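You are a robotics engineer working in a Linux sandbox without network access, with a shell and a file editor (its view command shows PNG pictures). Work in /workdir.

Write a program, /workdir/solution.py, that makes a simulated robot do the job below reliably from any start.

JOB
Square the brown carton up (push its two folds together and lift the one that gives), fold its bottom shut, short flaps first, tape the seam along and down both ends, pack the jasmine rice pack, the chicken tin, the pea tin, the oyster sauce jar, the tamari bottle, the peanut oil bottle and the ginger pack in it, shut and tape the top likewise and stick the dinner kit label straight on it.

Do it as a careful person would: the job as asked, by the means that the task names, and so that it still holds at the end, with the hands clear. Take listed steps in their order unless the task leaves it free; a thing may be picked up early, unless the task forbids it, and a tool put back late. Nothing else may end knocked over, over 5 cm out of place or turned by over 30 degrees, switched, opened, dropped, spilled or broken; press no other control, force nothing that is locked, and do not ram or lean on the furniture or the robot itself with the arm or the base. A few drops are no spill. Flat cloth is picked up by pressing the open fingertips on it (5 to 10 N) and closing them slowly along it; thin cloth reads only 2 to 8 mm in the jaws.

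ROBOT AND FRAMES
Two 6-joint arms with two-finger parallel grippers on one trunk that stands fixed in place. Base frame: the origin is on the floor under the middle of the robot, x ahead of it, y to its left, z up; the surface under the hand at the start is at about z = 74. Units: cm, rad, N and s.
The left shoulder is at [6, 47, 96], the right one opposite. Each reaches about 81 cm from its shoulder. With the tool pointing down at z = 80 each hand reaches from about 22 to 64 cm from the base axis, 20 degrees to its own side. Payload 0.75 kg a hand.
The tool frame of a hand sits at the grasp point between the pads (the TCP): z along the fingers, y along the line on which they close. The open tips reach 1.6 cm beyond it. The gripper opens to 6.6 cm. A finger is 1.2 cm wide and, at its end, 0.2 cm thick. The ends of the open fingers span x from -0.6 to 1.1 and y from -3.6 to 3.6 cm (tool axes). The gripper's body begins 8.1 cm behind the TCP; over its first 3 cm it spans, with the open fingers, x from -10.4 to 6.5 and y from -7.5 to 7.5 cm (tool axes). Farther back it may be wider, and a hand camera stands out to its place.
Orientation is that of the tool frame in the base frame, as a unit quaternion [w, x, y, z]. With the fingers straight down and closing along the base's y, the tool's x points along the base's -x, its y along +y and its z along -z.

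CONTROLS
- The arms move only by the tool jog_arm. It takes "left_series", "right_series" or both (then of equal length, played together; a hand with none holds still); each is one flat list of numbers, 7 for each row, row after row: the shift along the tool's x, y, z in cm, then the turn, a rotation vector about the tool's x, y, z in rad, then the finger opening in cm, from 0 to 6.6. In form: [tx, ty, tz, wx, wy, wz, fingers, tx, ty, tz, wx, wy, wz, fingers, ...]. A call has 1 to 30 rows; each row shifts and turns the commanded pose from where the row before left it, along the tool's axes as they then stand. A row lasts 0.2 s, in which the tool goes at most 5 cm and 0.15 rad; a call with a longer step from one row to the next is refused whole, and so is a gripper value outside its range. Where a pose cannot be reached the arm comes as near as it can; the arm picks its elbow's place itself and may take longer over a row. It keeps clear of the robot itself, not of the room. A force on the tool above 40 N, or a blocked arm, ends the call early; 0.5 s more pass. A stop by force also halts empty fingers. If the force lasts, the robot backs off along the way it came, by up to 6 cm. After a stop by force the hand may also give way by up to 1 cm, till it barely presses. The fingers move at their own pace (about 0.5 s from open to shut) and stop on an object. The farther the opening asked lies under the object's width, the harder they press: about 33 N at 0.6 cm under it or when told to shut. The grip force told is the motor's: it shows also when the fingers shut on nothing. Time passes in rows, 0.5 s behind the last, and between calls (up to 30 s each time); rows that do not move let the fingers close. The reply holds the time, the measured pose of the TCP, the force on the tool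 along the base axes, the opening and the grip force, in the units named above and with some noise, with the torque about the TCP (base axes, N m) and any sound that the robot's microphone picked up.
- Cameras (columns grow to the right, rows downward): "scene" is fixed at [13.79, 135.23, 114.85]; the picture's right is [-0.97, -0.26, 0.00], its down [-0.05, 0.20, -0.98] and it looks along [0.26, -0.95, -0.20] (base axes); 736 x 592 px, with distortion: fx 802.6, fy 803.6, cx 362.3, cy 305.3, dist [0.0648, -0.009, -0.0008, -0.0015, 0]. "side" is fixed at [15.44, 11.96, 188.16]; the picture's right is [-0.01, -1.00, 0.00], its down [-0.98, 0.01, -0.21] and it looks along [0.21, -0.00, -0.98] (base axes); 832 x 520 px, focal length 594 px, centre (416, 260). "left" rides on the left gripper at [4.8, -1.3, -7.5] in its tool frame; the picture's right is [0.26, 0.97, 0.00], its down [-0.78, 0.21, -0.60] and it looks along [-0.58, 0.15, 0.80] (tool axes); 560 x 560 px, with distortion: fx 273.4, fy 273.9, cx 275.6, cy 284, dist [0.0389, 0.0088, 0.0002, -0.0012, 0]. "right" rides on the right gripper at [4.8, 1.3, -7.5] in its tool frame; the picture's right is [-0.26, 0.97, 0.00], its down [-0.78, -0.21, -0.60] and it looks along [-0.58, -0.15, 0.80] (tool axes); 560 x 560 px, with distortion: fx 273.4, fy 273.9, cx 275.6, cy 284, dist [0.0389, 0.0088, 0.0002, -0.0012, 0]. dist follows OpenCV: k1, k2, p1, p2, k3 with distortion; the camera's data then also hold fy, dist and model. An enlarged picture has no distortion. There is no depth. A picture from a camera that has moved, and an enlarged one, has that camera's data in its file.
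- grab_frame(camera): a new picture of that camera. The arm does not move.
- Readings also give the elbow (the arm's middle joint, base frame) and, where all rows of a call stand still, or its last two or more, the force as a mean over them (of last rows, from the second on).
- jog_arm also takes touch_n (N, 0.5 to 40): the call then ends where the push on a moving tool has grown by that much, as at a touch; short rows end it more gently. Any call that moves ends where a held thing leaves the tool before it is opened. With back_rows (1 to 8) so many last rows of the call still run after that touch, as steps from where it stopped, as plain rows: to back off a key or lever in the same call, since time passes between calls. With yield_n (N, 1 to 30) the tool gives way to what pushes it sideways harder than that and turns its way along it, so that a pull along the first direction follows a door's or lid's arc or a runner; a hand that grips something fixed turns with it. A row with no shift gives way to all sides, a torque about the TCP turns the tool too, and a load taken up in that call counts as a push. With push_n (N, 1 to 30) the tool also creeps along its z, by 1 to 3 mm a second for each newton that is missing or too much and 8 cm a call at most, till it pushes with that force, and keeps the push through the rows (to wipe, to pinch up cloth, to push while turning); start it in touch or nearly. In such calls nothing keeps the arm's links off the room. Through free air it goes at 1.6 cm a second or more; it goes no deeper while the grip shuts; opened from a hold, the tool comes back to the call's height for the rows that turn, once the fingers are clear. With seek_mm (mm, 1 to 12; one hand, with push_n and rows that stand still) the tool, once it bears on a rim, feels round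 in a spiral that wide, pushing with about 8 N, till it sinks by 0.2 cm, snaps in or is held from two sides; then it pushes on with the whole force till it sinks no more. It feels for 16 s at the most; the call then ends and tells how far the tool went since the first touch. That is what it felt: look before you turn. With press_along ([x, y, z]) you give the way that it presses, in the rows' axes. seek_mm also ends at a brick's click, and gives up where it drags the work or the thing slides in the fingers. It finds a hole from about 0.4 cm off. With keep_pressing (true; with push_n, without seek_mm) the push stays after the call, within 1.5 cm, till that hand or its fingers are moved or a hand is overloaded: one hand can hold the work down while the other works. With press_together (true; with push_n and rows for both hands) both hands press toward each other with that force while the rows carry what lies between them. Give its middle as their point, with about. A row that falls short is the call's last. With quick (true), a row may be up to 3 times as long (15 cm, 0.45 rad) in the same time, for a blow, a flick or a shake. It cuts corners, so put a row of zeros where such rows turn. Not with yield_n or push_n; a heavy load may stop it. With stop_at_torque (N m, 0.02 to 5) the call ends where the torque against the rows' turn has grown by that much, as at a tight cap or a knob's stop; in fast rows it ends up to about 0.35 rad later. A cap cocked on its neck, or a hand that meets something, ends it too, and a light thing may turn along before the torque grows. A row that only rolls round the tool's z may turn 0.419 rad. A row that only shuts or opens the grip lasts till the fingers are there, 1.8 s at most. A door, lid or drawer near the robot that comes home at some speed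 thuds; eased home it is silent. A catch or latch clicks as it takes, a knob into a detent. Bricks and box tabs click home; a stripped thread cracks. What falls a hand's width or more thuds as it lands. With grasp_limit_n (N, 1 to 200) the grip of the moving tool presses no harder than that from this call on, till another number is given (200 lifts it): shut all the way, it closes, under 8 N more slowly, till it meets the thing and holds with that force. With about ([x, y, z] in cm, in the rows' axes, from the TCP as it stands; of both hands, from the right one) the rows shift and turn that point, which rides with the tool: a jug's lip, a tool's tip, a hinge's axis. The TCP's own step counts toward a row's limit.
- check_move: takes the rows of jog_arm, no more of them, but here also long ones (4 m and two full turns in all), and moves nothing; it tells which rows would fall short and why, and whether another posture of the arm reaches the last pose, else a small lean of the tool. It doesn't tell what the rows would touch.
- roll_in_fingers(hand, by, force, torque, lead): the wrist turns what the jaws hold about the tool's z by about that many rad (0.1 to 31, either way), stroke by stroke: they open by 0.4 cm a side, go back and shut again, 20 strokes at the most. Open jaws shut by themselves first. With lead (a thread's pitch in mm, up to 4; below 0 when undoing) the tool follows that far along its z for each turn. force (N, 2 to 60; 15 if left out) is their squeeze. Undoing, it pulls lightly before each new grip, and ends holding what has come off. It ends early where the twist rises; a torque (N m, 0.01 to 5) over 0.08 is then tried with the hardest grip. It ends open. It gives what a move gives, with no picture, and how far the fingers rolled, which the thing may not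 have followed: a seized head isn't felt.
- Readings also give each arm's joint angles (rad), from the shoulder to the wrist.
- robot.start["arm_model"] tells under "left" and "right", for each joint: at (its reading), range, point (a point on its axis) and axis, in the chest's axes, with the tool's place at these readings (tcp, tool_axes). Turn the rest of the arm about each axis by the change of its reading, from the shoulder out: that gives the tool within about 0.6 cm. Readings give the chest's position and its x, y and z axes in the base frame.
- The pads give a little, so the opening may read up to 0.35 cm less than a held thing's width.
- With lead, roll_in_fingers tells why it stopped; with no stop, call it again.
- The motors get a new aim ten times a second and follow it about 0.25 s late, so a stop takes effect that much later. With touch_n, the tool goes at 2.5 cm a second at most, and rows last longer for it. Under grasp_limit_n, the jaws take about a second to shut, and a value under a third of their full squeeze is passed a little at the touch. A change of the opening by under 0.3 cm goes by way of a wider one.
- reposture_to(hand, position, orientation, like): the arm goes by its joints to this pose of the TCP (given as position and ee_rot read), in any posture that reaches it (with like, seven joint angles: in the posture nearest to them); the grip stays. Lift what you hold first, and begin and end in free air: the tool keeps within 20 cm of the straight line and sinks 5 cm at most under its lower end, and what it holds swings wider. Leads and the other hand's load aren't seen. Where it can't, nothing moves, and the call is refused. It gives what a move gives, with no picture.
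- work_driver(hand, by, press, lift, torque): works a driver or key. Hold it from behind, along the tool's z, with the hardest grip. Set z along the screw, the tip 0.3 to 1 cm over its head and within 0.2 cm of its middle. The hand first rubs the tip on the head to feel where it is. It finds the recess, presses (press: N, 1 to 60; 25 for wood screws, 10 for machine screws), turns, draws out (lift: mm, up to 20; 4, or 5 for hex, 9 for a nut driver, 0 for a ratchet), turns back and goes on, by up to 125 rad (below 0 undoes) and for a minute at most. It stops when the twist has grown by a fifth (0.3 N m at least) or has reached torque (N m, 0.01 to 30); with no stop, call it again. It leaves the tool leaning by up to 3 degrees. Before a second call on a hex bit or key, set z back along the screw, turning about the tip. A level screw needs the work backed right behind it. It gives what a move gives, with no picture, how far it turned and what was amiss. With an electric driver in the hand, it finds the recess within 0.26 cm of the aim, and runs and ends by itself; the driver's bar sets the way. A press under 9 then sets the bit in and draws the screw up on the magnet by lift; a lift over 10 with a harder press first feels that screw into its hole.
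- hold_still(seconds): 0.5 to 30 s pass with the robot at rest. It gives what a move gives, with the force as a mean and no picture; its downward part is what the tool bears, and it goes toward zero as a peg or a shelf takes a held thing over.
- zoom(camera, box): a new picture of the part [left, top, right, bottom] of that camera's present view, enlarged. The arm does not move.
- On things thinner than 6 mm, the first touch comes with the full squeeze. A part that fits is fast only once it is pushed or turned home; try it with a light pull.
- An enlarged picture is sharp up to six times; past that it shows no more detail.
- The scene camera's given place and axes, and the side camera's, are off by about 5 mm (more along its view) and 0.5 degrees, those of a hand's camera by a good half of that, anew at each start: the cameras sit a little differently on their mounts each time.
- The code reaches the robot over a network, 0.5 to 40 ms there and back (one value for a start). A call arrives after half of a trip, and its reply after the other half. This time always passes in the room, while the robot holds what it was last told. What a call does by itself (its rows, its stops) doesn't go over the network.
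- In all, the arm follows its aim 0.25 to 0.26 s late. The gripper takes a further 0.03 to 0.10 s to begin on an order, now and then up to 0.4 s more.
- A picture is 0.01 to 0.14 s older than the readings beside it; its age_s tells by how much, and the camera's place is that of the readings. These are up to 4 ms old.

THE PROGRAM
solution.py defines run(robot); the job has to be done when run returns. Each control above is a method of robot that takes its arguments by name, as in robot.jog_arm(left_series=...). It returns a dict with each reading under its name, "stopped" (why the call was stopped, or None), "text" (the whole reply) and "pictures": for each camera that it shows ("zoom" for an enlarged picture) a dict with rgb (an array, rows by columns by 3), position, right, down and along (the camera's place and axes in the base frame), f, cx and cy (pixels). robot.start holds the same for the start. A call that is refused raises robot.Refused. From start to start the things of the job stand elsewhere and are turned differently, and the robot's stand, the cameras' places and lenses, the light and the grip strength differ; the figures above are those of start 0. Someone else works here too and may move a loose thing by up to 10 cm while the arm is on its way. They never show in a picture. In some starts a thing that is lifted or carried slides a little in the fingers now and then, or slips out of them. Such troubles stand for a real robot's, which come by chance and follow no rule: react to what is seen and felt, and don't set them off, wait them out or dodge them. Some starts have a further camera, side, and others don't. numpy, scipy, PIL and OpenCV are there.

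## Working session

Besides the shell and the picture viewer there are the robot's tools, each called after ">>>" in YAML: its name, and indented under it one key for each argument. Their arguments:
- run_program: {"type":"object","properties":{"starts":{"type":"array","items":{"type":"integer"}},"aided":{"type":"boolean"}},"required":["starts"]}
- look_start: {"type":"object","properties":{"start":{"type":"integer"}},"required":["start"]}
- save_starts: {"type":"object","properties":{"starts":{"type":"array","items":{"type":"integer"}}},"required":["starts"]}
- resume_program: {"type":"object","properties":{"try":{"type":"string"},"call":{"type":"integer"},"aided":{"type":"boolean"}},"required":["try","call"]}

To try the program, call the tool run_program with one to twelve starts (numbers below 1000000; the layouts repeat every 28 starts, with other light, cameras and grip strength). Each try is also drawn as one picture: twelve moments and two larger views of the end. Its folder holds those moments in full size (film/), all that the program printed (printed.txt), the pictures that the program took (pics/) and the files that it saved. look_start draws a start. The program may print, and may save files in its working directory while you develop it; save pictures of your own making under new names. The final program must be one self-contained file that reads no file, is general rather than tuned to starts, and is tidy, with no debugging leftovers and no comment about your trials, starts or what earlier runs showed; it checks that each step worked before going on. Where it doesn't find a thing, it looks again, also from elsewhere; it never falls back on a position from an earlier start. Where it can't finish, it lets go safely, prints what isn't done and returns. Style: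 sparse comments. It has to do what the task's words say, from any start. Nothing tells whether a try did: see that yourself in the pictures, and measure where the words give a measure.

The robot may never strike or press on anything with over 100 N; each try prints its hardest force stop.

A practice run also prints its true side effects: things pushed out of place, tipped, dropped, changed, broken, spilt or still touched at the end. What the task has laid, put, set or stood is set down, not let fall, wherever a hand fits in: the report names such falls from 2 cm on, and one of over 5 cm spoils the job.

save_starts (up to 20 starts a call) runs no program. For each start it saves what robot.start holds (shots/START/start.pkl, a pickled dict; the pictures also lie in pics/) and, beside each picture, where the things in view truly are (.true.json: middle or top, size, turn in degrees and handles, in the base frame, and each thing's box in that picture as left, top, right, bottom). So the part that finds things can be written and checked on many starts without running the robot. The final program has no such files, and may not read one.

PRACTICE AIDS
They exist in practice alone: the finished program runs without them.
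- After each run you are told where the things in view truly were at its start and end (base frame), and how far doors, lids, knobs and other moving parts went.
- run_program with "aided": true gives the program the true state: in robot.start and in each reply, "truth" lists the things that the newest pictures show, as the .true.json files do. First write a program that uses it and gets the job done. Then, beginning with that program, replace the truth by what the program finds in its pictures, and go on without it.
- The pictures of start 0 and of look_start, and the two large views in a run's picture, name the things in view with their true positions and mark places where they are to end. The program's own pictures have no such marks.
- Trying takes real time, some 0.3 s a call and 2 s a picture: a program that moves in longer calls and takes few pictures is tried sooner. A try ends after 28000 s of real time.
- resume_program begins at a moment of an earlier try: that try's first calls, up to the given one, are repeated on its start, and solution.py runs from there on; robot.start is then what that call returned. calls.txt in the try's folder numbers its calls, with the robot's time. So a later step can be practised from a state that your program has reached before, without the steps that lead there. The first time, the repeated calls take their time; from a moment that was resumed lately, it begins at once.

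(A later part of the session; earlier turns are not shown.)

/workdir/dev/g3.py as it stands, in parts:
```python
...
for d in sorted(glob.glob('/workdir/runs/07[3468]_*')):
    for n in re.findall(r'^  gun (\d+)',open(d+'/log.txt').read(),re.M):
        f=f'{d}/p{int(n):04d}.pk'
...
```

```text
truly, at the start (base frame, cm): brown carton middle [36.6, -3.6, 74.2], turned -102.0 degrees; jasmine rice pack middle [48.7, 23.3, 78.4], turned -121.0 degrees; brown carton inside top [31.8, -2.6, 82.3], turned -102.0 degrees; chicken tin middle [32.8, 34.2, 77.0], turned 180.0 degrees; pea tin middle [30.1, 16.3, 77.7], turned -29.0 degrees; oyster sauce jar middle [36.8, 24.9, 77.3], turned -37.0 degrees; tamari bottle middle [47.8, 31.4, 78.5], turned 67.0 degrees; peanut oil bottle middle [58.5, 31.3, 78.0], turned -38.0 degrees; ginger pack middle [46.2, 12.4, 77.0], turned -73.0 degrees; dinner kit label middle [67.0, -43.1, 81.5], turned -86.0 degrees; brown carton left wall middle [37.3, -0.7, 74.8], turned to 2.0 degrees (shut 90.0, open 0.0); brown carton left bottom flap middle [28.2, 1.2, 74.8], turned to 0.0 degrees (shut 90.0, open 0.0); brown carton front bottom flap middle [27.2, -1.6, 74.2], turned to 0.0 degrees (shut 90.0, open 0.0); brown carton back wall middle [33.3, -19.3, 75.1], turned to 178.0 degrees (shut 90.0, open 0.0); brown carton left top flap middle [46.3, -2.6, 74.8], turned to 0.0 degrees (shut 90.0, open 0.0); brown carton front top flap middle [46.1, -5.7, 74.2], turned to 0.0 degrees (shut 90.0, open 0.0)
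truly, at the end (base frame, cm): brown carton middle [41.7, 5.6, 79.7], turned -33.0 degrees; jasmine rice pack middle [30.2, 1.0, 79.1], turned 147.0 degrees; chicken tin middle [43.6, -2.1, 77.7], turned 165.0 degrees; pea tin middle [40.7, -7.7, 78.4], turned -11.0 degrees; oyster sauce jar middle [37.4, -2.4, 77.8], turned 9.0 degrees; tamari bottle middle [32.7, 5.8, 79.2], turned 63.0 degrees; peanut oil bottle middle [33.6, -4.6, 78.3], turned -112.0 degrees; ginger pack middle [38.4, 3.2, 77.3], turned 56.0 degrees; dinner kit label middle [34.3, -4.3, 85.5], turned -124.0 degrees; red tape gun middle [42.0, -46.8, 76.9], turned 3.0 degrees; stove knob middle [44.7, 54.2, 75.4], turned -60.0 degrees; knob bezel middle [36.7, 61.7, 74.4], turned -90.0 degrees; igniter cap middle [52.2, 54.2, 75.5], turned -90.0 degrees; stove knob middle [44.7, 61.7, 75.4], turned -120.0 degrees; battery middle [52.7, 61.7, 76.9], turned -90.0 degrees; battery stand middle [52.7, 61.7, 74.9], turned -90.0 degrees
truly, parts that move: brown carton left wall turns from 90 (shut) to 0 (open) degrees: 2 at the start, 2 to 135 on the way, 92 at the end; brown carton left bottom flap turns from 90 (shut) to 0 (open) degrees: 0 at the start, -4.3 to 152.5 on the way, 89.7 at the end; brown carton front bottom flap turns from 90 (shut) to 0 (open) degrees: 0 at the start, -2.8 to 90.4 on the way, 90 at the end; brown carton back wall turns from 90 (shut) to 0 (open) degrees: 178 at the start, 83.7 to 178 on the way, 88 at the end; brown carton left top flap turns from 90 (shut) to 0 (open) degrees: 0 at the start, -102.3 to 96.8 on the way, 90 at the end; brown carton front top flap turns from 90 (shut) to 0 (open) degrees: 0 at the start, -111.5 to 90.3 on the way, 90.2 at the end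; brown carton back top flap turns from 90 (shut) to 0 (open) degrees: 0 at the start, -114.3 to 90.3 on the way, 90.3 at the end; brown carton back bottom flap turns from 90 (shut) to 0 (open) degrees: 0 at the start, -7.5 to 90.4 on the way, 90 at the end
the pea tin slipped out of the fingers

start 103: the program ran to its end; ended at 1118 s after 664 calls; force stops 0; side effects: none; picture: runs/083_start103/film.png
truly, at the start (base frame, cm): brown carton middle [38.8, 3.3, 74.2], turned -91.0 degrees; jasmine rice pack middle [63.7, 23.1, 78.4], turned 136.0 degrees; brown carton inside top [33.8, 3.4, 82.3], turned -91.0 degrees; chicken tin middle [31.6, 24.5, 77.0], turned 147.0 degrees; pea tin middle [41.1, 21.2, 77.7], turned 162.0 degrees; oyster sauce jar middle [49.5, 20.2, 77.3], turned 9.0 degrees; tamari bottle middle [62.7, 32.7, 78.5], turned -121.0 degrees; peanut oil bottle middle [34.3, 41.3, 78.0], turned 37.0 degrees; ginger pack middle [52.1, 33.9, 77.0], turned 109.0 degrees; dinner kit label middle [74.0, -37.4, 81.5], turned -58.0 degrees; brown carton back wall middle [38.5, -12.7, 75.1], turned to 178.0 degrees (shut 90.0, open 0.0); brown carton left wall middle [38.9, 6.3, 74.8], turned to 2.0 degrees (shut 90.0, open 0.0); brown carton back bottom flap middle [28.8, -12.5, 75.1], turned to 0.0 degrees (shut 90.0, open 0.0); brown carton front bottom flap middle [29.2, 3.5, 74.2], turned to 0.0 degrees (shut 90.0, open 0.0); brown carton left bottom flap middle [29.6, 6.5, 74.8], turned to 0.0 degrees (shut 90.0, open 0.0); brown carton back top flap middle [48.1, -12.9, 75.1], turned to 0.0 degrees (shut 90.0, open 0.0)
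truly, at the end (base frame, cm): brown carton middle [41.5, 5.9, 79.7], turned -32.0 degrees; jasmine rice pack middle [29.7, 1.1, 79.1], turned 148.0 degrees; brown carton inside top [37.2, -1.0, 74.8], turned -32.0 degrees; chicken tin middle [43.7, -1.7, 77.7], turned -75.0 degrees; pea tin middle [41.0, -7.3, 78.4], turned 90.0 degrees; oyster sauce jar middle [37.6, -1.9, 77.8], turned -13.0 degrees; tamari bottle middle [32.7, 6.0, 79.2], turned -133.0 degrees; peanut oil bottle middle [33.6, -4.6, 78.3], turned -44.0 degrees; ginger pack middle [38.3, 3.8, 77.3], turned 57.0 degrees; dinner kit label middle [34.3, -4.1, 85.5], turned -123.0 degrees; red tape gun middle [47.7, -31.2, 76.9], turned 18.0 degrees; knob bezel middle [41.7, 58.7, 74.4], turned -90.0 degrees; stove knob middle [49.7, 59.2, 75.4], turned -60.0 degrees; knob bezel middle [41.7, 66.7, 74.4], turned -90.0 degrees; igniter cap middle [57.2, 59.2, 75.5], turned -90.0 degrees; brown carton back top flap middle [34.5, -4.2, 85.3], turned to 90.2 degrees (shut 90.0, open 0.0)
truly, parts that move: brown carton back wall turns from 90 (shut) to 0 (open) degrees: 178 at the start, 87.7 to 178 on the way, 88.3 at the end; brown carton left wall turns from 90 (shut) to 0 (open) degrees: 2 at the start, 2 to 135 on the way, 91.7 at the end; brown carton back bottom flap turns from 90 (shut) to 0 (open) degrees: 0 at the start, -9.6 to 90.4 on the way, 90 at the end; brown carton front bottom flap turns from 90 (shut) to 0 (open) degrees: 0 at the start, -5.1 to 90.4 on the way, 90 at the end; brown carton left bottom flap turns from 90 (shut) to 0 (open) degrees: 0 at the start, -3.9 to 151.3 on the way, 89.7 at the end; brown carton back top flap turns from 90 (shut) to 0 (open) degrees: 0 at the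 start, -116.1 to 90.6 on the way, 90.2 at the end; brown carton left top flap turns from 90 (shut) to 0 (open) degrees: 0 at the start, -102.4 to 99.3 on the way, 89.9 at the end; brown carton front top flap turns from 90 (shut) to 0 (open) degrees: 0 at the start, -112.3 to 90.3 on the way, 90.2 at the end

start 104: the program ran to its end; ended at 1188 s after 672 calls; force stops 0; side effects: kit carton back top is still touched; kit carton front top is still touched; picture: runs/083_start104/film.png
truly, at the start (base frame, cm): brown carton middle [39.7, 8.0, 74.2], turned -90.0 degrees; jasmine rice pack middle [58.8, 29.3, 78.4], turned -133.0 degrees; brown carton inside top [34.7, 8.0, 82.3], turned -90.0 degrees; chicken tin middle [58.4, 9.9, 77.0], turned 156.0 degrees; pea tin middle [57.4, 47.0, 77.7], turned 44.0 degrees; oyster sauce jar middle [32.5, 31.1, 77.3], turned 40.0 degrees; tamari bottle middle [41.8, 33.1, 78.5], turned -3.0 degrees; peanut oil bottle middle [44.5, 50.3, 78.0], turned 162.0 degrees; ginger pack middle [23.9, 29.5, 77.0], turned -174.0 degrees; dinner kit label middle [61.7, -31.0, 81.5], turned -90.0 degrees; brown carton back bottom flap middle [30.1, -8.0, 75.1], turned to 0.0 degrees (shut 90.0, open 0.0); brown carton front bottom flap middle [30.1, 8.0, 74.2], turned to 0.0 degrees (shut 90.0, open 0.0); brown carton left bottom flap middle [30.5, 11.0, 74.8], turned to 0.0 degrees (shut 90.0, open 0.0); brown carton back wall middle [39.7, -8.0, 75.1], turned to 178.0 degrees (shut 90.0, open 0.0); brown carton left wall middle [39.7, 11.0, 74.8], turned to 2.0 degrees (shut 90.0, open 0.0); brown carton back top flap middle [49.3, -8.0, 75.1], turned to 0.0 degrees (shut 90.0, open 0.0)
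truly, at the end (base frame, cm): brown carton middle [42.3, 5.3, 79.7], turned -31.0 degrees; jasmine rice pack middle [30.2, 0.7, 79.1], turned 148.0 degrees; chicken tin middle [44.5, -2.0, 77.7], turned 13.0 degrees; pea tin middle [41.8, -7.7, 78.4], turned 2.0 degrees; oyster sauce jar middle [38.1, -2.8, 77.8], turned -95.0 degrees; tamari bottle middle [33.3, 5.5, 79.2], turned -6.0 degrees; peanut oil bottle middle [34.3, -5.7, 78.3], turned -140.0 degrees; ginger pack middle [39.5, 3.8, 77.3], turned 58.0 degrees; dinner kit label middle [61.7, -31.0, 81.5], turned -90.0 degrees; brown carton left top flap middle [31.6, 2.1, 84.9], turned to 90.0 degrees (shut 90.0, open 0.0); brown carton back top flap middle [35.4, -4.9, 85.3], turned to 90.3 degrees (shut 90.0, open 0.0); brown carton left wall middle [28.2, 4.3, 79.7], turned to 92.0 degrees (shut 90.0, open 0.0); brown carton front top flap middle [40.1, 1.8, 85.3], turned to 90.3 degrees (shut 90.0, open 0.0); brown carton left bottom flap middle [31.6, 2.1, 74.5], turned to 89.7 degrees (shut 90.0, open 0.0); brown carton back wall middle [33.2, -8.3, 79.7], turned to 88.0 degrees (shut 90.0, open 0.0); brown carton right top flap middle [43.9, -5.1, 84.9], turned to 90.0 degrees (shut 90.0, open 0.0)
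truly, parts that move: brown carton back bottom flap turns from 90 (shut) to 0 (open) degrees: 0 at the start, -8 to 90.4 on the way, 90 at the end; brown carton front bottom flap turns from 90 (shut) to 0 (open) degrees: 0 at the start, -11.6 to 90.4 on the way, 90 at the end; brown carton left bottom flap turns from 90 (shut) to 0 (open) degrees: 0 at the start, -4.1 to 148.6 on the way, 89.7 at the end; brown carton back wall turns from 90 (shut) to 0 (open) degrees: 178 at the start, 87.7 to 178 on the way, 88 at the end; brown carton left wall turns from 90 (shut) to 0 (open) degrees: 2 at the start, 2 to 135 on the way, 92 at the end; brown carton back top flap turns from 90 (shut) to 0 (open) degrees: 0 at the start, -114.9 to 90.3 on the way, 90.3 at the end; brown carton left top flap turns from 90 (shut) to 0 (open) degrees: 0 at the start, -116.9 to 97 on the way, 90 at the end; brown carton front top flap turns from 90 (shut) to 0 (open) degrees: 0 at the start, -112.9 to 90.3 on the way, 90.3 at the end
the peanut oil bottle slipped out of the fingers
the right hand cannot work at [ 47. -29. 114.]

start 105: the program ran to its end; ended at 1080 s after 634 calls; force stops 0; side effects: none; picture: runs/083_start105/film.png
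truly, at the start (base frame, cm): brown carton middle [41.2, 9.5, 74.2], turned -60.0 degrees; jasmine rice pack middle [42.6, 35.3, 78.4], turned 139.0 degrees; brown carton inside top [36.9, 7.1, 82.3], turned -60.0 degrees; chicken tin middle [60.9, 9.0, 77.0], turned -11.0 degrees; pea tin middle [52.7, 30.3, 77.7], turned 137.0 degrees; oyster sauce jar middle [66.0, 30.8, 77.3], turned -105.0 degrees; tamari bottle middle [33.9, 47.6, 78.5], turned -128.0 degrees; peanut oil bottle middle [35.6, 26.5, 78.0], turned 121.0 degrees; ginger pack middle [28.4, 39.0, 77.0], turned 33.0 degrees; dinner kit label middle [71.8, -31.6, 81.5], turned -51.0 degrees; brown carton left bottom flap middle [31.7, 7.5, 74.8], turned to 0.0 degrees (shut 90.0, open 0.0); brown carton front bottom flap middle [32.9, 4.7, 74.2], turned to 0.0 degrees (shut 90.0, open 0.0); brown carton back bottom flap middle [40.9, -9.1, 75.1], turned to 0.0 degrees (shut 90.0, open 0.0); brown carton left wall middle [39.7, 12.1, 74.8], turned to 2.0 degrees (shut 90.0, open 0.0); brown carton back wall middle [49.2, -4.3, 75.1], turned to 178.0 degrees (shut 90.0, open 0.0); brown carton left top flap middle [47.7, 16.8, 74.8], turned to 0.0 degrees (shut 90.0, open 0.0)
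truly, at the end (base frame, cm): brown carton middle [40.5, 6.0, 79.7], turned -31.0 degrees; jasmine rice pack middle [28.7, 0.9, 79.1], turned 149.0 degrees; chicken tin middle [42.6, -1.7, 77.7], turned 5.0 degrees; pea tin middle [40.1, -7.5, 78.4], turned 117.0 degrees; oyster sauce jar middle [36.3, -2.1, 77.8], turned -108.0 degrees; tamari bottle middle [31.7, 6.1, 79.2], turned -149.0 degrees; peanut oil bottle middle [32.5, -4.8, 78.3], turned 31.0 degrees; ginger pack middle [37.3, 3.6, 77.3], turned -122.0 degrees; dinner kit label middle [33.3, -4.3, 85.5], turned -121.0 degrees; red tape gun middle [43.5, -37.8, 76.9], turned -17.0 degrees; knob bezel middle [36.7, 63.7, 74.4], turned -90.0 degrees; stove knob middle [44.7, 64.2, 75.4], turned -60.0 degrees; igniter cap middle [52.2, 64.2, 75.5], turned -90.0 degrees; brown carton back top flap middle [33.7, -4.3, 85.3], turned to 90.2 degrees (shut 90.0, open 0.0); brown carton back wall middle [31.6, -7.8, 79.7], turned to 88.2 degrees (shut 90.0, open 0.0); brown carton right top flap middle [42.2, -4.5, 84.9], turned to 90.0 degrees (shut 90.0, open 0.0)
truly, parts that move: brown carton left bottom flap turns from 90 (shut) to 0 (open) degrees: 0 at the start, -3.6 to 153.9 on the way, 89.7 at the end; brown carton front bottom flap turns from 90 (shut) to 0 (open) degrees: 0 at the start, -2.7 to 90.5 on the way, 90.1 at the end; brown carton back bottom flap turns from 90 (shut) to 0 (open) degrees: 0 at the start, -6 to 90.4 on the way, 90 at the end; brown carton left wall turns from 90 (shut) to 0 (open) degrees: 2 at the start, 2 to 135 on the way, 91.8 at the end; brown carton back wall turns from 90 (shut) to 0 (open) degrees: 178 at the start, 86.6 to 178 on the way, 88.2 at the end; brown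 carton left top flap turns from 90 (shut) to 0 (open) degrees: 0 at the start, -102.3 to 100 on the way, 90 at the end; brown carton front top flap turns from 90 (shut) to 0 (open) degrees: 0 at the start, -114.8 to 90.3 on the way, 90.2 at the end; brown carton back top flap turns from 90 (shut) to 0 (open) degrees: 0 at the start, -113.7 to 90.3 on the way, 90.2 at the end

start 106: the program ran to its end; ended at 1109 s after 662 calls; force stops 0; side effects: none; picture: runs/083_start106/film.png
truly, at the start (base frame, cm): brown carton middle [45.3, -6.1, 74.2], turned -82.0 degrees; jasmine rice pack middle [55.2, 29.1, 78.4], turned -14.0 degrees; brown carton inside top [40.4, -6.8, 82.3], turned -82.0 degrees; chicken tin middle [60.7, 36.9, 77.0], turned -178.0 degrees; pea tin middle [41.2, 31.5, 77.7], turned 104.0 degrees; oyster sauce jar middle [30.0, 16.0, 77.3], turned 8.0 degrees; tamari bottle middle [31.2, 30.1, 78.5], turned 166.0 degrees; peanut oil bottle middle [47.3, 21.7, 78.0], turned -125.0 degrees; ginger pack middle [30.7, 37.3, 77.0], turned 100.0 degrees; dinner kit label middle [64.7, -37.3, 81.5], turned -98.0 degrees; brown carton left bottom flap middle [35.8, -4.4, 74.8], turned to 0.0 degrees (shut 90.0, open 0.0); brown carton front bottom flap middle [35.8, -7.5, 74.2], turned to 0.0 degrees (shut 90.0, open 0.0); brown carton back bottom flap middle [38.0, -23.3, 75.1], turned to 0.0 degrees (shut 90.0, open 0.0); brown carton left wall middle [44.9, -3.2, 74.8], turned to 2.0 degrees (shut 90.0, open 0.0); brown carton right bottom flap middle [38.8, -26.2, 74.5], turned to -0.0 degrees (shut 90.0, open 0.0); brown carton back wall middle [47.5, -22.0, 75.1], turned to 178.0 degrees (shut 90.0, open 0.0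)
truly, at the end (base frame, cm): brown carton middle [41.7, 6.3, 79.7], turned -32.0 degrees; jasmine rice pack middle [29.9, 1.5, 79.1], turned -32.0 degrees; brown carton inside top [37.3, -0.7, 74.8], turned -32.0 degrees; chicken tin middle [43.7, -1.4, 77.7], turned -132.0 degrees; pea tin middle [41.1, -7.3, 78.4], turned 92.0 degrees; oyster sauce jar middle [37.5, -1.8, 77.8], turned 55.0 degrees; tamari bottle middle [32.6, 6.3, 79.2], turned 173.0 degrees; peanut oil bottle middle [33.5, -4.1, 78.3], turned -97.0 degrees; ginger pack middle [38.6, 3.9, 77.3], turned 58.0 degrees; dinner kit label middle [34.5, -3.4, 85.5], turned -122.0 degrees; red tape gun middle [45.1, -46.8, 76.9], turned 5.0 degrees; knob bezel middle [36.7, 53.7, 74.4], turned -90.0 degrees; stove knob middle [44.7, 54.2, 75.4], turned -60.0 degrees; knob bezel middle [36.7, 61.7, 74.4], turned -90.0 degrees; igniter cap middle [52.2, 54.2, 75.5], turned -90.0 degrees; stove knob middle [44.7, 61.7, 75.4], turned -120.0 degrees
truly, parts that move: brown carton left bottom flap turns from 90 (shut) to 0 (open) degrees: 0 at the start, -6.5 to 151.7 on the way, 89.7 at the end; brown carton front bottom flap turns from 90 (shut) to 0 (open) degrees: 0 at the start, -2 to 90.4 on the way, 90 at the end; brown carton back bottom flap turns from 90 (shut) to 0 (open) degrees: 0 at the start, -4.7 to 90.4 on the way, 90 at the end; brown carton left wall turns from 90 (shut) to 0 (open) degrees: 2 at the start, 2 to 135 on the way, 92.1 at the end; brown carton right bottom flap turns from 90 (shut) to 0 (open) degrees: -0 at the start, -0.5 to 149.5 on the way, 89.7 at the end; brown carton back wall turns from 90 (shut) to 0 (open) degrees: 178 at the start, 87.6 to 178 on the way, 87.9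 at the end; brown carton right wall turns from 90 (shut) to 0 (open) degrees: 2 at the start, 2 to 135 on the way, 92.1 at the end; brown carton left top flap turns from 90 (shut) to 0 (open) degrees: 0 at the start, -102.3 to 97.6 on the way, 89.9 at the end

start 107: the program ran to its end; ended at 1244 s after 741 calls; force stops 0; side effects: none; picture: runs/083_start107/film.png
truly, at the start (base frame, cm): brown carton middle [35.9, -10.3, 74.2], turned -83.0 degrees; jasmine rice pack middle [58.3, 27.2, 78.4], turned -121.0 degrees; brown carton inside top [31.0, -10.9, 82.3], turned -83.0 degrees; chicken tin middle [35.0, 26.5, 77.0], turned -70.0 degrees; pea tin middle [58.9, 18.9, 77.7], turned 79.0 degrees; oyster sauce jar middle [61.4, 5.9, 77.3], turned -54.0 degrees; tamari bottle middle [44.1, 14.0, 78.5], turned -21.0 degrees; peanut oil bottle middle [51.3, 10.8, 78.0], turned -35.0 degrees; ginger pack middle [37.9, 7.1, 77.0], turned 152.0 degrees; dinner kit label middle [75.0, -42.4, 81.5], turned -107.0 degrees; burner head middle [36.7, 65.3, 75.2], turned -125.0 degrees; flame ring middle [45.4, 74.0, 74.6], turned -90.0 degrees; flame ring middle [45.4, 65.3, 74.6], turned -90.0 degrees; knob bezel middle [36.7, 56.7, 74.4], turned -90.0 degrees; stove knob middle [44.7, 56.7, 75.4], turned -120.0 degrees; brown carton left wall middle [35.5, -7.3, 74.8], turned to 2.0 degrees (shut 90.0, open 0.0)
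truly, at the end (base frame, cm): brown carton middle [40.2, 6.3, 79.7], turned -28.0 degrees; jasmine rice pack middle [28.0, 0.6, 79.1], turned 158.0 degrees; brown carton inside top [36.3, -0.9, 74.8], turned -28.0 degrees; chicken tin middle [42.8, -0.9, 77.7], turned 51.0 degrees; pea tin middle [40.5, -6.5, 78.4], turned -113.0 degrees; oyster sauce jar middle [36.7, -2.2, 77.8], turned -83.0 degrees; tamari bottle middle [31.2, 5.8, 79.2], turned -1.0 degrees; peanut oil bottle middle [33.0, -4.6, 78.3], turned -64.0 degrees; ginger pack middle [37.0, 3.6, 77.3], turned -119.0 degrees; dinner kit label middle [33.8, -4.4, 85.5], turned -119.0 degrees; knob bezel middle [36.7, 48.7, 74.4], turned -90.0 degrees; stove knob middle [44.7, 49.2, 75.4], turned -60.0 degrees; red tape gun middle [45.3, -52.2, 76.9], turned 9.0 degrees; knob bezel middle [36.7, 56.7, 74.4], turned -90.0 degrees; stove knob middle [44.7, 56.7, 75.4], turned -120.0 degrees; igniter cap middle [52.2, 49.2, 75.5], turned -90.0 degrees
truly, parts that move: brown carton left wall turns from 90 (shut) to 0 (open) degrees: 2 at the start, 2 to 135 on the way, 91.6 at the end; brown carton left bottom flap turns from 90 (shut) to 0 (open) degrees: 0 at the start, -3.2 to 151.3 on the way, 89.7 at the end; brown carton front bottom flap turns from 90 (shut) to 0 (open) degrees: 0 at the start, -2.5 to 90.4 on the way, 90 at the end; brown carton left top flap turns from 90 (shut) to 0 (open) degrees: 0 at the start, -102.4 to 98.8 on the way, 90 at the end; brown carton front top flap turns from 90 (shut) to 0 (open) degrees: 0 at the start, -116.1 to 90.3 on the way, 90.2 at the end; brown carton back wall turns from 90 (shut) to 0 (open) degrees: 178 at the start, 83.7 to 178 on the way, 88.4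 at the end; brown carton right bottom flap turns from 90 (shut) to 0 (open) degrees: -0 at the start, -3.1 to 152.5 on the way, 89.7 at the end; brown carton right wall turns from 90 (shut) to 0 (open) degrees: 2 at the start, 2 to 135 on the way, 91.6 at the end
the left hand finds no free way
the left hand finds no free way
the left hand finds no free way
the left hand finds no free way
```

```bash
cd /workdir; grep -E "FAIL|RETRY|!!|   --" runs/083_*/log.txt | sed 's#runs/083_start##;s#/log.txt##;s/; the commanded pose is now the measured one//' | cut -c1-230; grep -hE "  tape " runs/083_*/log.txt | cut -c1-50 | tr '\n' ';'
```

```text
100:   !! 183 stopped in row 2 (right hand): the force on the tool passed its limit at 40 N (the readings are from after the stop)
100:   -- 234 {'left hand out of reach, approached as far as the arm can': "row 1 (row 1: the arm can't take that pose from this posture; short by 0.0 cm and 0.052 rad)"}
100:   !! 359 stopped in row 3 (left hand): the held thing left the tool
100:  RETRY 362 the pea tin slipped out of the fingers [('<lambda>', 1985), ('make_room', 1387), ('make_handy', 1276), ('set_aside', 1266), ('pick', 1207)]
100:   !! 504 stopped in row 3 (left hand): the held thing left the tool
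100:  RETRY 507 the oyster sauce jar slipped out of the fingers [('<lambda>', 1989), ('pack', 1298), ('pick', 1207)]
100:   -- 686 {'heard': 'thud'}
100:   !! 687 stopped in row 2 (right hand): the held thing left the tool
100:FAIL 19 tape the top Trouble('the tape gun is not to be seen') [('tape', 1899), ('run_gun', 1874), ('retrieve_gun', 1774), ('find_gun', 1767), ('find', 1088)]
101:   -- 478 {'left hand out of reach, approached as far as the arm can': "row 22 (row 22: the arm can't take that pose from this posture; short by 1.2 cm and 0.07 rad)"}
102:   -- 85 {'left hand out of reach, approached as far as the arm can': "row 25 (row 25: the arm can't take that pose from this posture; short by 1.0 cm and 0.052 rad)"}
102:   -- 330 {'right hand out of reach, approached as far as the arm can': "row 4 (row 4: the arm can't take that pose from this posture; short by 1.5 cm and 0.087 rad)"}
102:   !! 406 stopped in row 3 (left hand): the held thing left the tool
102:  RETRY 409 the pea tin slipped out of the fingers [('<lambda>', 1989), ('pack', 1298), ('pick', 1207)]
103:   -- 576 {'left hand out of reach, approached as far as the arm can': "row 8 (row 8: the arm can't take that pose from this posture; short by 1.0 cm and 0.052 rad)"}
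104:   !! 453 stopped in row 13 (left hand): the held thing left the tool
104:   -- 453 {'heard': 'thud'}
104:  RETRY 456 the peanut oil bottle slipped out of the fingers [('<lambda>', 1989), ('pack', 1298), ('place', 1222)]
104:   !! 625 stopped in row 3 (right hand): the arm was blocked
104:FAIL 19 tape the top Trouble('the right hand cannot work at [ 47. -29. 114.]') [('run_gun', 1855), ('take_gun', 1728), ('approach', 1690), ('reach', 621), ('require', 25)]
106:   -- 201 {'left hand out of reach, approached as far as the arm can': "row 1 (row 1: the arm can't take that pose from this posture; short by 0.0 cm and 0.052 rad)"}
107:  RETRY 387 the left hand finds no free way [('<lambda>', 1989), ('pack', 1298), ('place', 1222)]
107:  RETRY 407 the left hand finds no free way [('<lambda>', 1989), ('pack', 1298), ('place', 1222)]
107:  RETRY 427 the left hand finds no free way [('<lambda>', 1989), ('pack', 1298), ('place', 1222)]
107:  RETRY 447 the left hand finds no free way [('<lambda>', 1989), ('pack', 1298), ('place', 1222)]
107:   -- 469 {'left hand out of reach, approached as far as the arm can': "row 18 (row 18: the arm can't take that pose from this posture; short by 1.1 cm and 0.052 rad)"}
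96:   -- 396 {'right hand out of reach, approached as far as the arm can': "row 22 (row 22: the arm can't take that pose from this posture; short by 1.2 cm and 0.052 rad)"}
97:   -- 513 {'left hand out of reach, approached as far as the arm can': "row 24 (row 24: the arm can't take that pose from this posture; short by 1.5 cm and 0.07 rad)"}
97:   -- 600 {'right hand out of reach, approached as far as the arm can': "row 17 (row 17: the arm can't take that pose from this posture; short by 1.7 cm and 0.087 rad)"}
99:   -- 597 {'right hand out of reach, approached as far as the arm can': "row 18 (row 18: the arm can't take that pose from this posture; short by 1.0 cm and 0.052 rad)"}
  tape 348 [1.0, 0.89, 1.0];  tape 345 [0.75, 1.0, 1.0];  tape 422 [1.0, 1.0, 1.0];  tape 710 [1.0, 0.89, 1.0];  tape 316 [1.0, 0.78, 1.0];  tape 630 [1.0, 0.89, 1.0];  tape 325 [1.0, 0.78, 1.0];  tape 613 [1.0, 1.0, 1.0];  tape 298 [1.0, 1.0, 1.0];  tape 653 [1.0, 0.67, 0.33];  tape 298 [1.0, 1.0, 1.0];  tape 583 [1.0, 0.78, 1.0];  tape 315 [1.0, 0.78, 1.0];  tape 613 [1.0, 1.0, 1.0];  tape 312 [1.0, 0.89, 1.0];  tape 692 [1.0, 1.0, 1.0];  tape 331 [0.57, 1.0, 1.0];  tape 411 [1.0, 1.0, 1.0];  tape 700 [1.0, 0.89, 1.0];  tape 324 [1.0, 1.0, 1.0];  tape 615 [1.0, 1.0, 1.0];  tape 277 [1.0, 1.0, 1.0];  tape 560 [1.0, 0.89, 1.0];  tape 323 [1.0, 0.67, 0.78];  tape 612 [1.0, 1.0, 1.0];
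```

View /workdir/runs/083_start104/film.png

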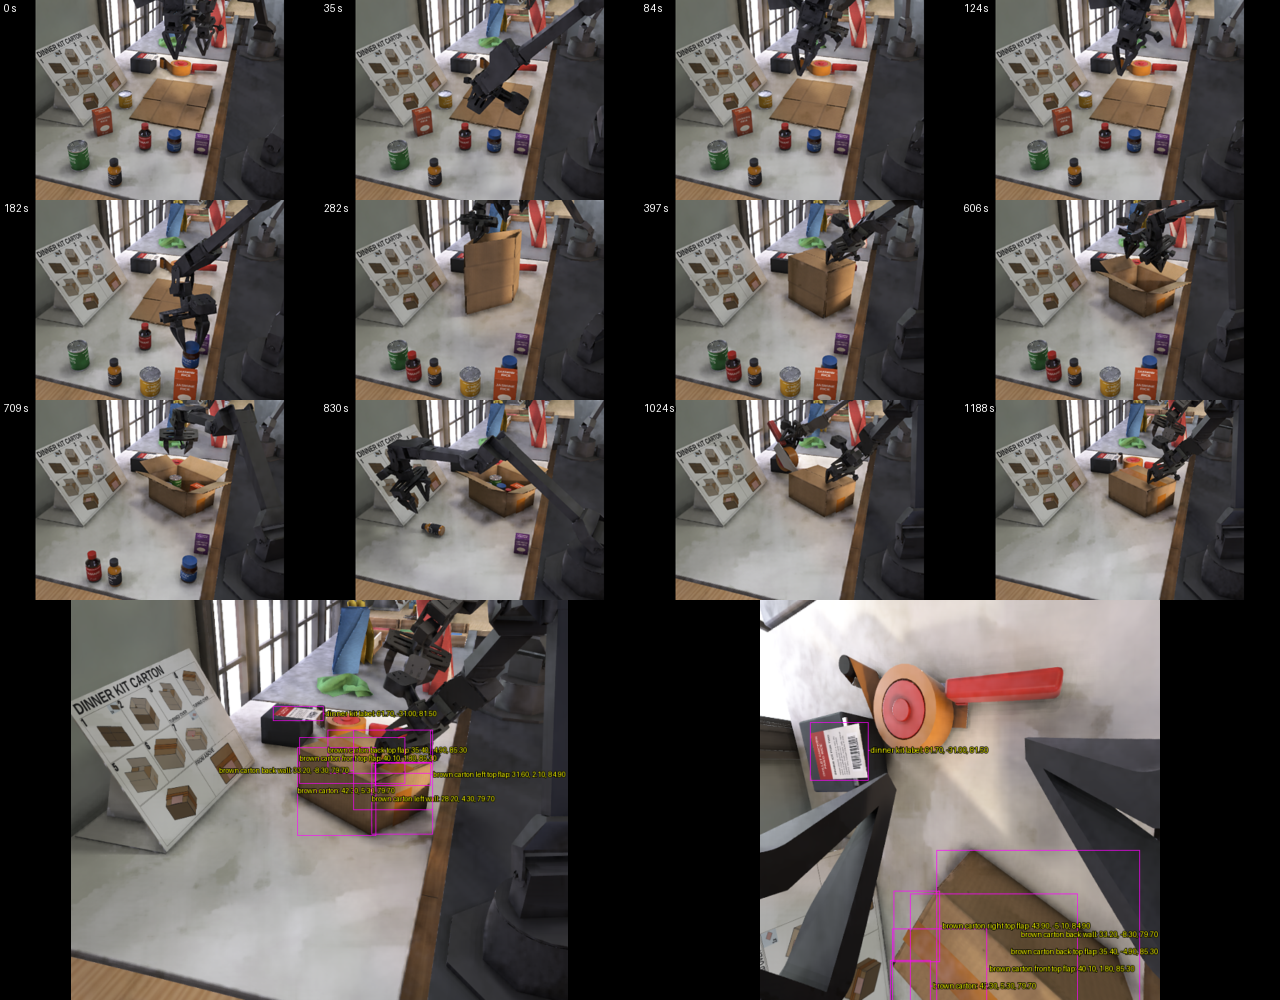

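```bash
cd /workdir && f(){ awk -v a=$2 -v b=$3 '{n=$1; if($1=="--"||$1=="!!")n=$2; if(n ~ /^[0-9]+$/) on=(n>=a&&n<=b); if(on) print}' runs/$1/moves.txt | sed -E 's/ S=9.*//; s/tape:[0-9]+ run_gun:[0-9]+ //; s/:[0-9]+//g; s/\{.heard.: //' | cut -c1-150; }; declare -f f > dev/f.sh; f 083_start104 583 672; sed -n 70,125p dev/hook.py | grep -A8 "def _feel" | cut -c1-260
```

```text
584 1034.1 up_far_wall swing | r (63.3,-18.2,92.3) e(0.1,0.1,1.2) F[-11, -2, 0] g2.18 R(14.6,0.5,-1.7)T(13.9,0.3,-1.9)t91
   -- 585 'rip, snap, rip'}
585 1035.2 up_far_wall roll | r (61.3,-17.5,89.9) e(-0.1,-0.4,-0.8) F[16, 1, -10] g2.35 R(12.5,-0.4,-4.0)T(12.5,-0.3,-6.4)t90 P3-0.6
586 1036.1 up_far_wall roll | r (61.2,-17.2,90.5) e(-0.3,-0.1,-0.2) F[11, -2, -9] g2.67 R(11.4,-0.1,-1.4)T(12.6,-0.2,-6.7)t91 P6-0.2
587 1037.2 up_far_wall roll | r (61.0,-17.1,90.8) e(-0.4,-0.0,0.1) F[20, -2, -10] g3.02 R(10.6,-0.0,0.8)T(12.4,-0.3,-6.6)t91 P8+1.1
588 1038.2 up_far_wall roll | r (61.0,-17.1,91.3) e(-0.4,-0.1,-0.3) F[13, -5, -11] g3.28 R(10.4,0.1,2.3)T(12.4,-0.6,-6.3)t90 P8-0.2
589 1039.2 up_far_wall roll | r (61.2,-17.2,91.9) e(-0.3,-0.1,-0.5) F[13, -6, -12] g3.28 R(10.4,0.1,3.1)T(12.6,-0.7,-5.5)t90 P8-1.3
   -- 590 'snap, rip'}
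590 1040.1 up_far_wall roll | r (61.2,-17.1,93.5) e(-0.2,-0.1,0.0) F[15, -5, -12] g3.28 R(10.5,0.3,4.7)T(12.3,-0.4,-3.8)t90 P8-1.3
591 1042.0 up_far_wall swing | r (63.1,-18.5,97.5) e(0.2,0.2,0.1) F[1, 0, -10] g2.6 R(14.4,0.1,4.0)T(15.5,0.1,-1.2)t91
592 1045.2 up_far_wall swing | r (48.1,-8.6,106.9) e(-0.0,0.2,-0.2) F[10, 6, -7] g2.18 R(8.8,-0.1,3.8)T(8.4,0.3,1.7)t92
  gun 594 (1.5,0.3,-0.2) (-0.6,-13.1,-2.2) sup 0.71  R(8.9,0.4,2.6)T(8.5,0.4,1.6)t92
595 1050.4 up_far_wall swing | r (62.9,-19.6,93.0) e(-0.3,-0.0,1.1) F[2, 1, -1] g2.18 R(14.3,-1.2,-1.9)T(13.1,-1.3,-2.2)t91
   -- 596 'rip, snap, rip'}
596 1051.5 up_far_wall roll | r (61.6,-18.5,91.4) e(0.1,-0.1,-0.1) F[12, -2, -7] g2.32 R(12.5,-1.3,-3.2)T(12.5,-1.4,-5.8)t91 P3-1.2
597 1052.6 up_far_wall roll | r (61.2,-18.4,91.1) e(-0.3,0.0,-0.4) F[14, -1, -10] g2.62 R(11.2,-1.4,-1.7)T(12.6,-1.5,-7.0)t90 P6-1.5
598 1053.5 up_far_wall roll | r (61.0,-18.3,91.3) e(-0.5,0.1,-0.2) F[15, -2, -10] g3.01 R(10.3,-1.4,0.3)T(12.4,-2.1,-7.0)t90 P8+0.1
599 1054.5 up_far_wall roll | r (61.1,-18.4,92.2) e(-0.4,0.1,-0.2) F[17, -4, -12] g3.32 R(10.0,-1.1,2.6)T(12.3,-2.3,-6.0)t89 P8-0.1
600 1055.5 up_far_wall roll | r (61.0,-18.3,93.1) e(-0.5,0.1,-0.2) F[15, -4, -11] g3.31 R(10.0,-1.2,3.5)T(12.5,-2.6,-5.4)t89 P8-1.2
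601 1056.5 up_far_wall roll | r (61.2,-18.4,94.3) e(-0.3,0.0,-0.0) F[16, -5, -10] g3.32 R(10.1,-0.9,4.9)T(12.4,-2.0,-3.8)t89 P8-1.0
602 1058.4 up_far_wall swing | r (64.0,-18.8,98.4) e(0.4,0.3,0.2) F[1, 0, -10] g2.66 R(14.4,0.3,4.2)T(16.3,-0.3,-1.3)t91
603 1061.5 onto_top swing | r (48.4,-8.8,107.9) e(-0.2,0.1,-0.3) F[9, 5, -6] g2.18 R(9.2,-0.3,3.7)T(9.1,0.2,1.6)t92
  gun 605 (2.7,0.2,-0.1) (-0.3,-14.7,-2.0) sup 0.63  R(9.3,0.1,2.6)T(9.0,0.2,1.6)t92
606 1063.5 onto_top swing | r (47.7,-8.2,108.0) e(0.0,-0.1,0.0) F[8, 4, -5] g2.18 R(9.8,-0.3,2.5)T(9.8,-0.1,1.4)t90
   -- 607 'snap, rip'}
607 1064.4 onto_top roll | r (47.7,-8.2,108.0) e(-0.0,-0.1,1.2) F[1, 0, 8] g2.18 R(10.2,-0.0,2.4)T(10.1,-0.2,1.3)t91 P3+0.6
608 1065.1 onto_top roll | r (47.7,-8.2,107.8) e(-0.0,-0.1,1.0) F[-1, -1, 12] g2.18 R(10.0,-0.2,2.3)T(9.9,-0.3,1.4)t90 P6+2.0
609 1065.8 onto_top roll | r (47.8,-8.2,107.9) e(0.1,-0.1,1.0) F[-2, -3, 12] g2.18 R(10.1,-0.2,2.3)T(9.7,-0.2,1.3)t90 P8+0.4
   -- 610 'rip'}
610 1067.2 roll | r (45.8,-6.9,107.9) e(0.4,-0.4,1.1) F[6, 2, 11] g2.18 R(8.2,-0.3,2.3)T(7.7,-0.3,1.3)t89 P8-5.3
   -- 611 'rip'}
611 1068.9 roll | r (42.3,-4.6,107.9) e(0.1,-0.4,1.0) F[6, 2, 11] g2.18 R(3.9,-0.3,2.3)T(3.7,-0.5,1.3)t89 P8-4.7
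   -- 612 'rip'}
612 1070.6 roll | r (38.8,-2.5,107.9) e(0.1,-0.5,1.1) F[6, 4, 13] g2.18 R(-0.3,-0.3,2.3)T(-0.5,-0.2,1.4)t90 P8-2.0
613 1072.1 | l (30.7,15.8,93.0) e(0.1,-0.1,-0.1) F[3, -8, -1] g6.51
   -- 614 'rip'}
614 1073.8 roll | r (34.8,0.2,108.0) e(-0.1,-0.4,1.1) F[-1, -8, 10] g2.18 R(-4.8,-0.3,2.3)T(-4.9,-0.4,1.4)t89 P8-2.0
616 1085.0 | l (45.9,6.3,90.4) e(0.0,0.1,0.3) F[-6, 5, 1] g6.51
617 1086.7 | l (43.9,1.1,87.2) e(0.1,-0.2,0.1) F[2, -1, 4] g6.51
618 1087.9 | l (43.8,1.1,87.0) e(-0.0,-0.2,-0.1) F[-4, 1, 22] g6.51 P10-0.1
   -- 619 'rip'}
619 1089.2 roll | r (32.6,2.3,107.9) e(0.2,0.0,1.0) F[0, -8, 11] g2.18 R(-7.5,0.2,2.3)T(-7.6,0.1,1.3)t89 P8-1.9
   -- 620 'rip'}
620 1090.3 roll | r (30.8,3.5,107.9) e(0.1,0.1,1.0) F[1, -7, 11] g2.18 R(-9.5,0.2,2.3)T(-9.5,0.3,1.3)t89 P8-1.9
621 1093.4 down_near_wall swing | r (21.4,9.5,108.4) e(-0.0,-0.0,1.0) F[0, -9, -4] g2.18 R(-14.6,0.2,3.4)T(-14.2,0.2,2.4)t90
622 1096.4 down_near_wall swing | r (10.5,16.7,95.1) e(-0.4,0.1,1.4) F[2, -9, -1] g2.18 R(-15.0,-0.0,-0.0)T(-13.7,0.0,-0.7)t92
623 1097.6 down_near_wall roll | r (12.7,15.1,92.7) e(0.1,-0.3,-1.0) F[-5, 13, -9] g2.43 R(-12.1,-0.4,-2.1)T(-12.8,-0.8,-6.1)t91 P2-0.5
   -- 624 'snap, rip'}
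624 1098.7 down_near_wall roll | r (13.0,14.9,93.6) e(0.5,-0.5,-0.2) F[-4, 10, -9] g2.86 R(-10.6,-0.6,1.2)T(-12.8,-1.7,-5.9)t92 P4+0.8
   !! 625 stopped in row 3 (right hand): the arm was blocked; the commanded pose is now the measured one
628 1102.2 down_near_wall roll | r (12.6,14.8,93.8) e(0.1,-0.0,0.2) F[0, -1, -2] g3.13 R(-10.4,-0.9,3.1)T(-12.7,-2.7,-5.4)t92
   -- 629 'snap, rip'}
629 1104.7 down_near_wall roll | r (12.6,15.3,94.8) e(0.1,-0.1,1.1) F[-4, -3, -3] g3.06 R(-10.6,-0.4,4.4)T(-12.7,-1.9,-3.9)t93 P6+3.3
630 1105.4 down_near_wall roll | r (12.5,14.9,93.7) e(-0.7,-0.1,-0.2) F[-10, 16, -9] g3.15 R(-10.4,-0.6,3.5)T(-12.7,-2.6,-5.0)t91 P6+1.7
631 1106.1 down_near_wall roll | r (13.4,14.5,93.9) e(-0.4,-0.0,-0.0) F[-11, 15, -8] g3.15 R(-9.8,-0.5,2.4)T(-12.7,-2.4,-5.9)t90 P6+0.8
632 1107.0 down_near_wall roll | r (14.4,14.1,94.0) e(-0.2,0.1,0.1) F[-9, 16, -9] g3.15 R(-9.2,-0.4,1.3)T(-12.7,-2.4,-6.9)t90 P6-0.3
   -- 633 'snap'}
633 1111.8 down_near_wall swing | r (21.3,9.8,110.6) e(-0.1,0.3,-0.0) F[0, 3, -9] g2.43 R(-18.0,0.1,5.0)T(-21.2,1.0,3.1)t92
634 1115.1 swing | r (45.8,-11.8,112.2) e(-0.2,-0.0,0.8) F[-9, -3, -5] g2.22 R(9.0,-4.1,6.8)T(7.6,-3.1,5.0)t94
635 1118.6 return_gun | r (43.7,-37.5,97.6) e(0.1,-0.2,0.9) F[1, -1, 5] g2.21 R(36.7,-17.1,-1.6)T(37.0,-15.5,-2.3)t102
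636 1122.8 return_gun | r (37.3,-36.3,77.6) e(0.0,0.1,0.0) F[4, 0, -1] g2.19 R(35.1,-17.4,-12.5)T(37.5,-19.9,-2.5)t21
637 1124.1 return_gun | r (36.0,-36.3,76.8) e(0.0,0.1,0.1) F[5, 0, -2] g4.49
638 1125.8 return_gun | r (41.1,-38.7,96.5) e(0.4,0.2,-0.2) F[2, 0, -5] g4.49
639 1127.1 | l (43.9,11.2,93.0) e(0.1,-0.1,-0.1) F[9, -5, -3] g6.56 bt=90 fb=90 ft=90 lt=90 rt=90 C(42.3,5.3,79.7) y-32 t90
640 1131.1 | l (33.8,42.1,107.6) e(-0.1,0.1,0.0) F[8, -2, 3] g6.56
642 1138.5 tape tape_shares measure look | r (31.5,-15.5,100.8) e(-0.1,-0.2,-0.3) F[6, 6, 1] g6.57
  measure 644 sup 0.85/119 at(37.2,-1.6) y-32 S88 [90, 90, 90, 90] err(-0.5,-0.1,0.1)0 |
645 1140.7 tape tape_shares look | r (34.9,-9.5,99.6) e(0.2,-0.2,0.3) F[-4, -6, -1] g6.57
648 1146.8 tape tape_shares look | r (50.7,-18.7,93.5) e(0.1,0.0,0.3) F[-11, -3, 0] g6.57
651 1150.3 tape tape_shares look | l (25.1,13.2,95.3) e(-0.3,-0.0,-0.3) F[1, -1, 4] g6.56
  tape 653 [1.0, 0.67, 0.33]
654 1155.3 tape | r (33.9,-42.2,107.6) e(0.1,-0.2,0.0) F[7, 2, 4] g6.57
655 1156.8 tape straddle_seam | l (32.5,4.0,96.3) e(-0.2,-0.2,-0.0) F[-3, 8, -1] g6.56
656 1158.5 tape straddle_seam | l (31.2,2.1,87.2) e(-0.2,0.1,0.1) F[-3, 9, 6] g6.54
657 1159.6 tape straddle_seam | l (31.3,2.2,87.1) e(-0.2,0.1,-0.0) F[-1, 2, 22] g6.48 P9-1.4
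658 1162.1 tape measure look | r (40.4,-17.1,100.3) e(0.3,0.0,0.1) F[-8, -4, -1] g6.57
  measure 660 sup 0.83/112 at(37.2,-1.7) y-32 S88 [90, 90, 90, 90] err(-0.5,-0.3,0.1)0 |
662 1172.0 take_gun approach | r (40.6,-39.2,97.2) e(-0.1,-0.3,0.5) F[-2, -1, 1] g6.57
666 1181.5 take_gun approach sight find look | r (39.0,-42.1,94.8) e(0.1,-0.1,-0.2) F[-1, 0, 2] g6.57
669 1186.3 take_gun approach sight find look | r (34.0,-26.9,94.6) e(-0.0,0.0,0.2) F[-4, -6, -1] g6.57
  sight 671 q0.43 moved inf tape(3.3,-3.9)84
FAIL 19 tape the top Trouble('the right hand cannot work at [ 47. -29. 114.]') [('run_gun', 1855), ('take_gun', 1728), ('approach', 1690), ('reach', 6
def _feel(a):
    c = a.hands
    return (' R' + fmt(apply(inv(c.carton.top), (a.at @ a.hold @ ROLLER)[:3, 3])) + _roller(a) if a.held is c.gun else '') + _feel2(a)
def _feel2(a):
    if not a.push.any(): return ''
    J = jacobian(a.side, a.reading); n = unit(a.push); j = (J.T @ np.r_[n, np.cross(a.at[:3, :3] @ a.point, n)] / 100 * GIVE / DRAG)
    d = (a.q - a.offset(a.q) - a.reading + a.trim + 0 * DRAG * a.drag) / DRAG
    return ' P%.0f%+.1f' % (norm(a.push), j @ d / (j @ j))
def snap(name, at=None, size=22, cam='scene'):
    p = R.r.start['pictures'].get(cam) or _CAMS[cam]; d = np.array(at) - p['position']; z = d @ p['along']; u = p['cx'] + p['f'] * (d @ p['right']) / z; v = p['cy'] + p['f'] * (d @ p['down']) / z; s = p['f'] * size / z; H, W = p['rgb'].shape[:2]
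    im = R.zoom(camera=cam, box=[max(0, u - s), max(0, v - s * H / W), min(W, u + s), min(H, v + s * H / W)])['pictures']['zoom']['rgb'][..., ::-1].copy()
    cv2.putText(im, f'{START} {R.n} {name}', (5, 25), 0, .8, (0, 255, 255), 2); cv2.imwrite(f'v_{R.n:04d}_{name}.jpg', im)
```

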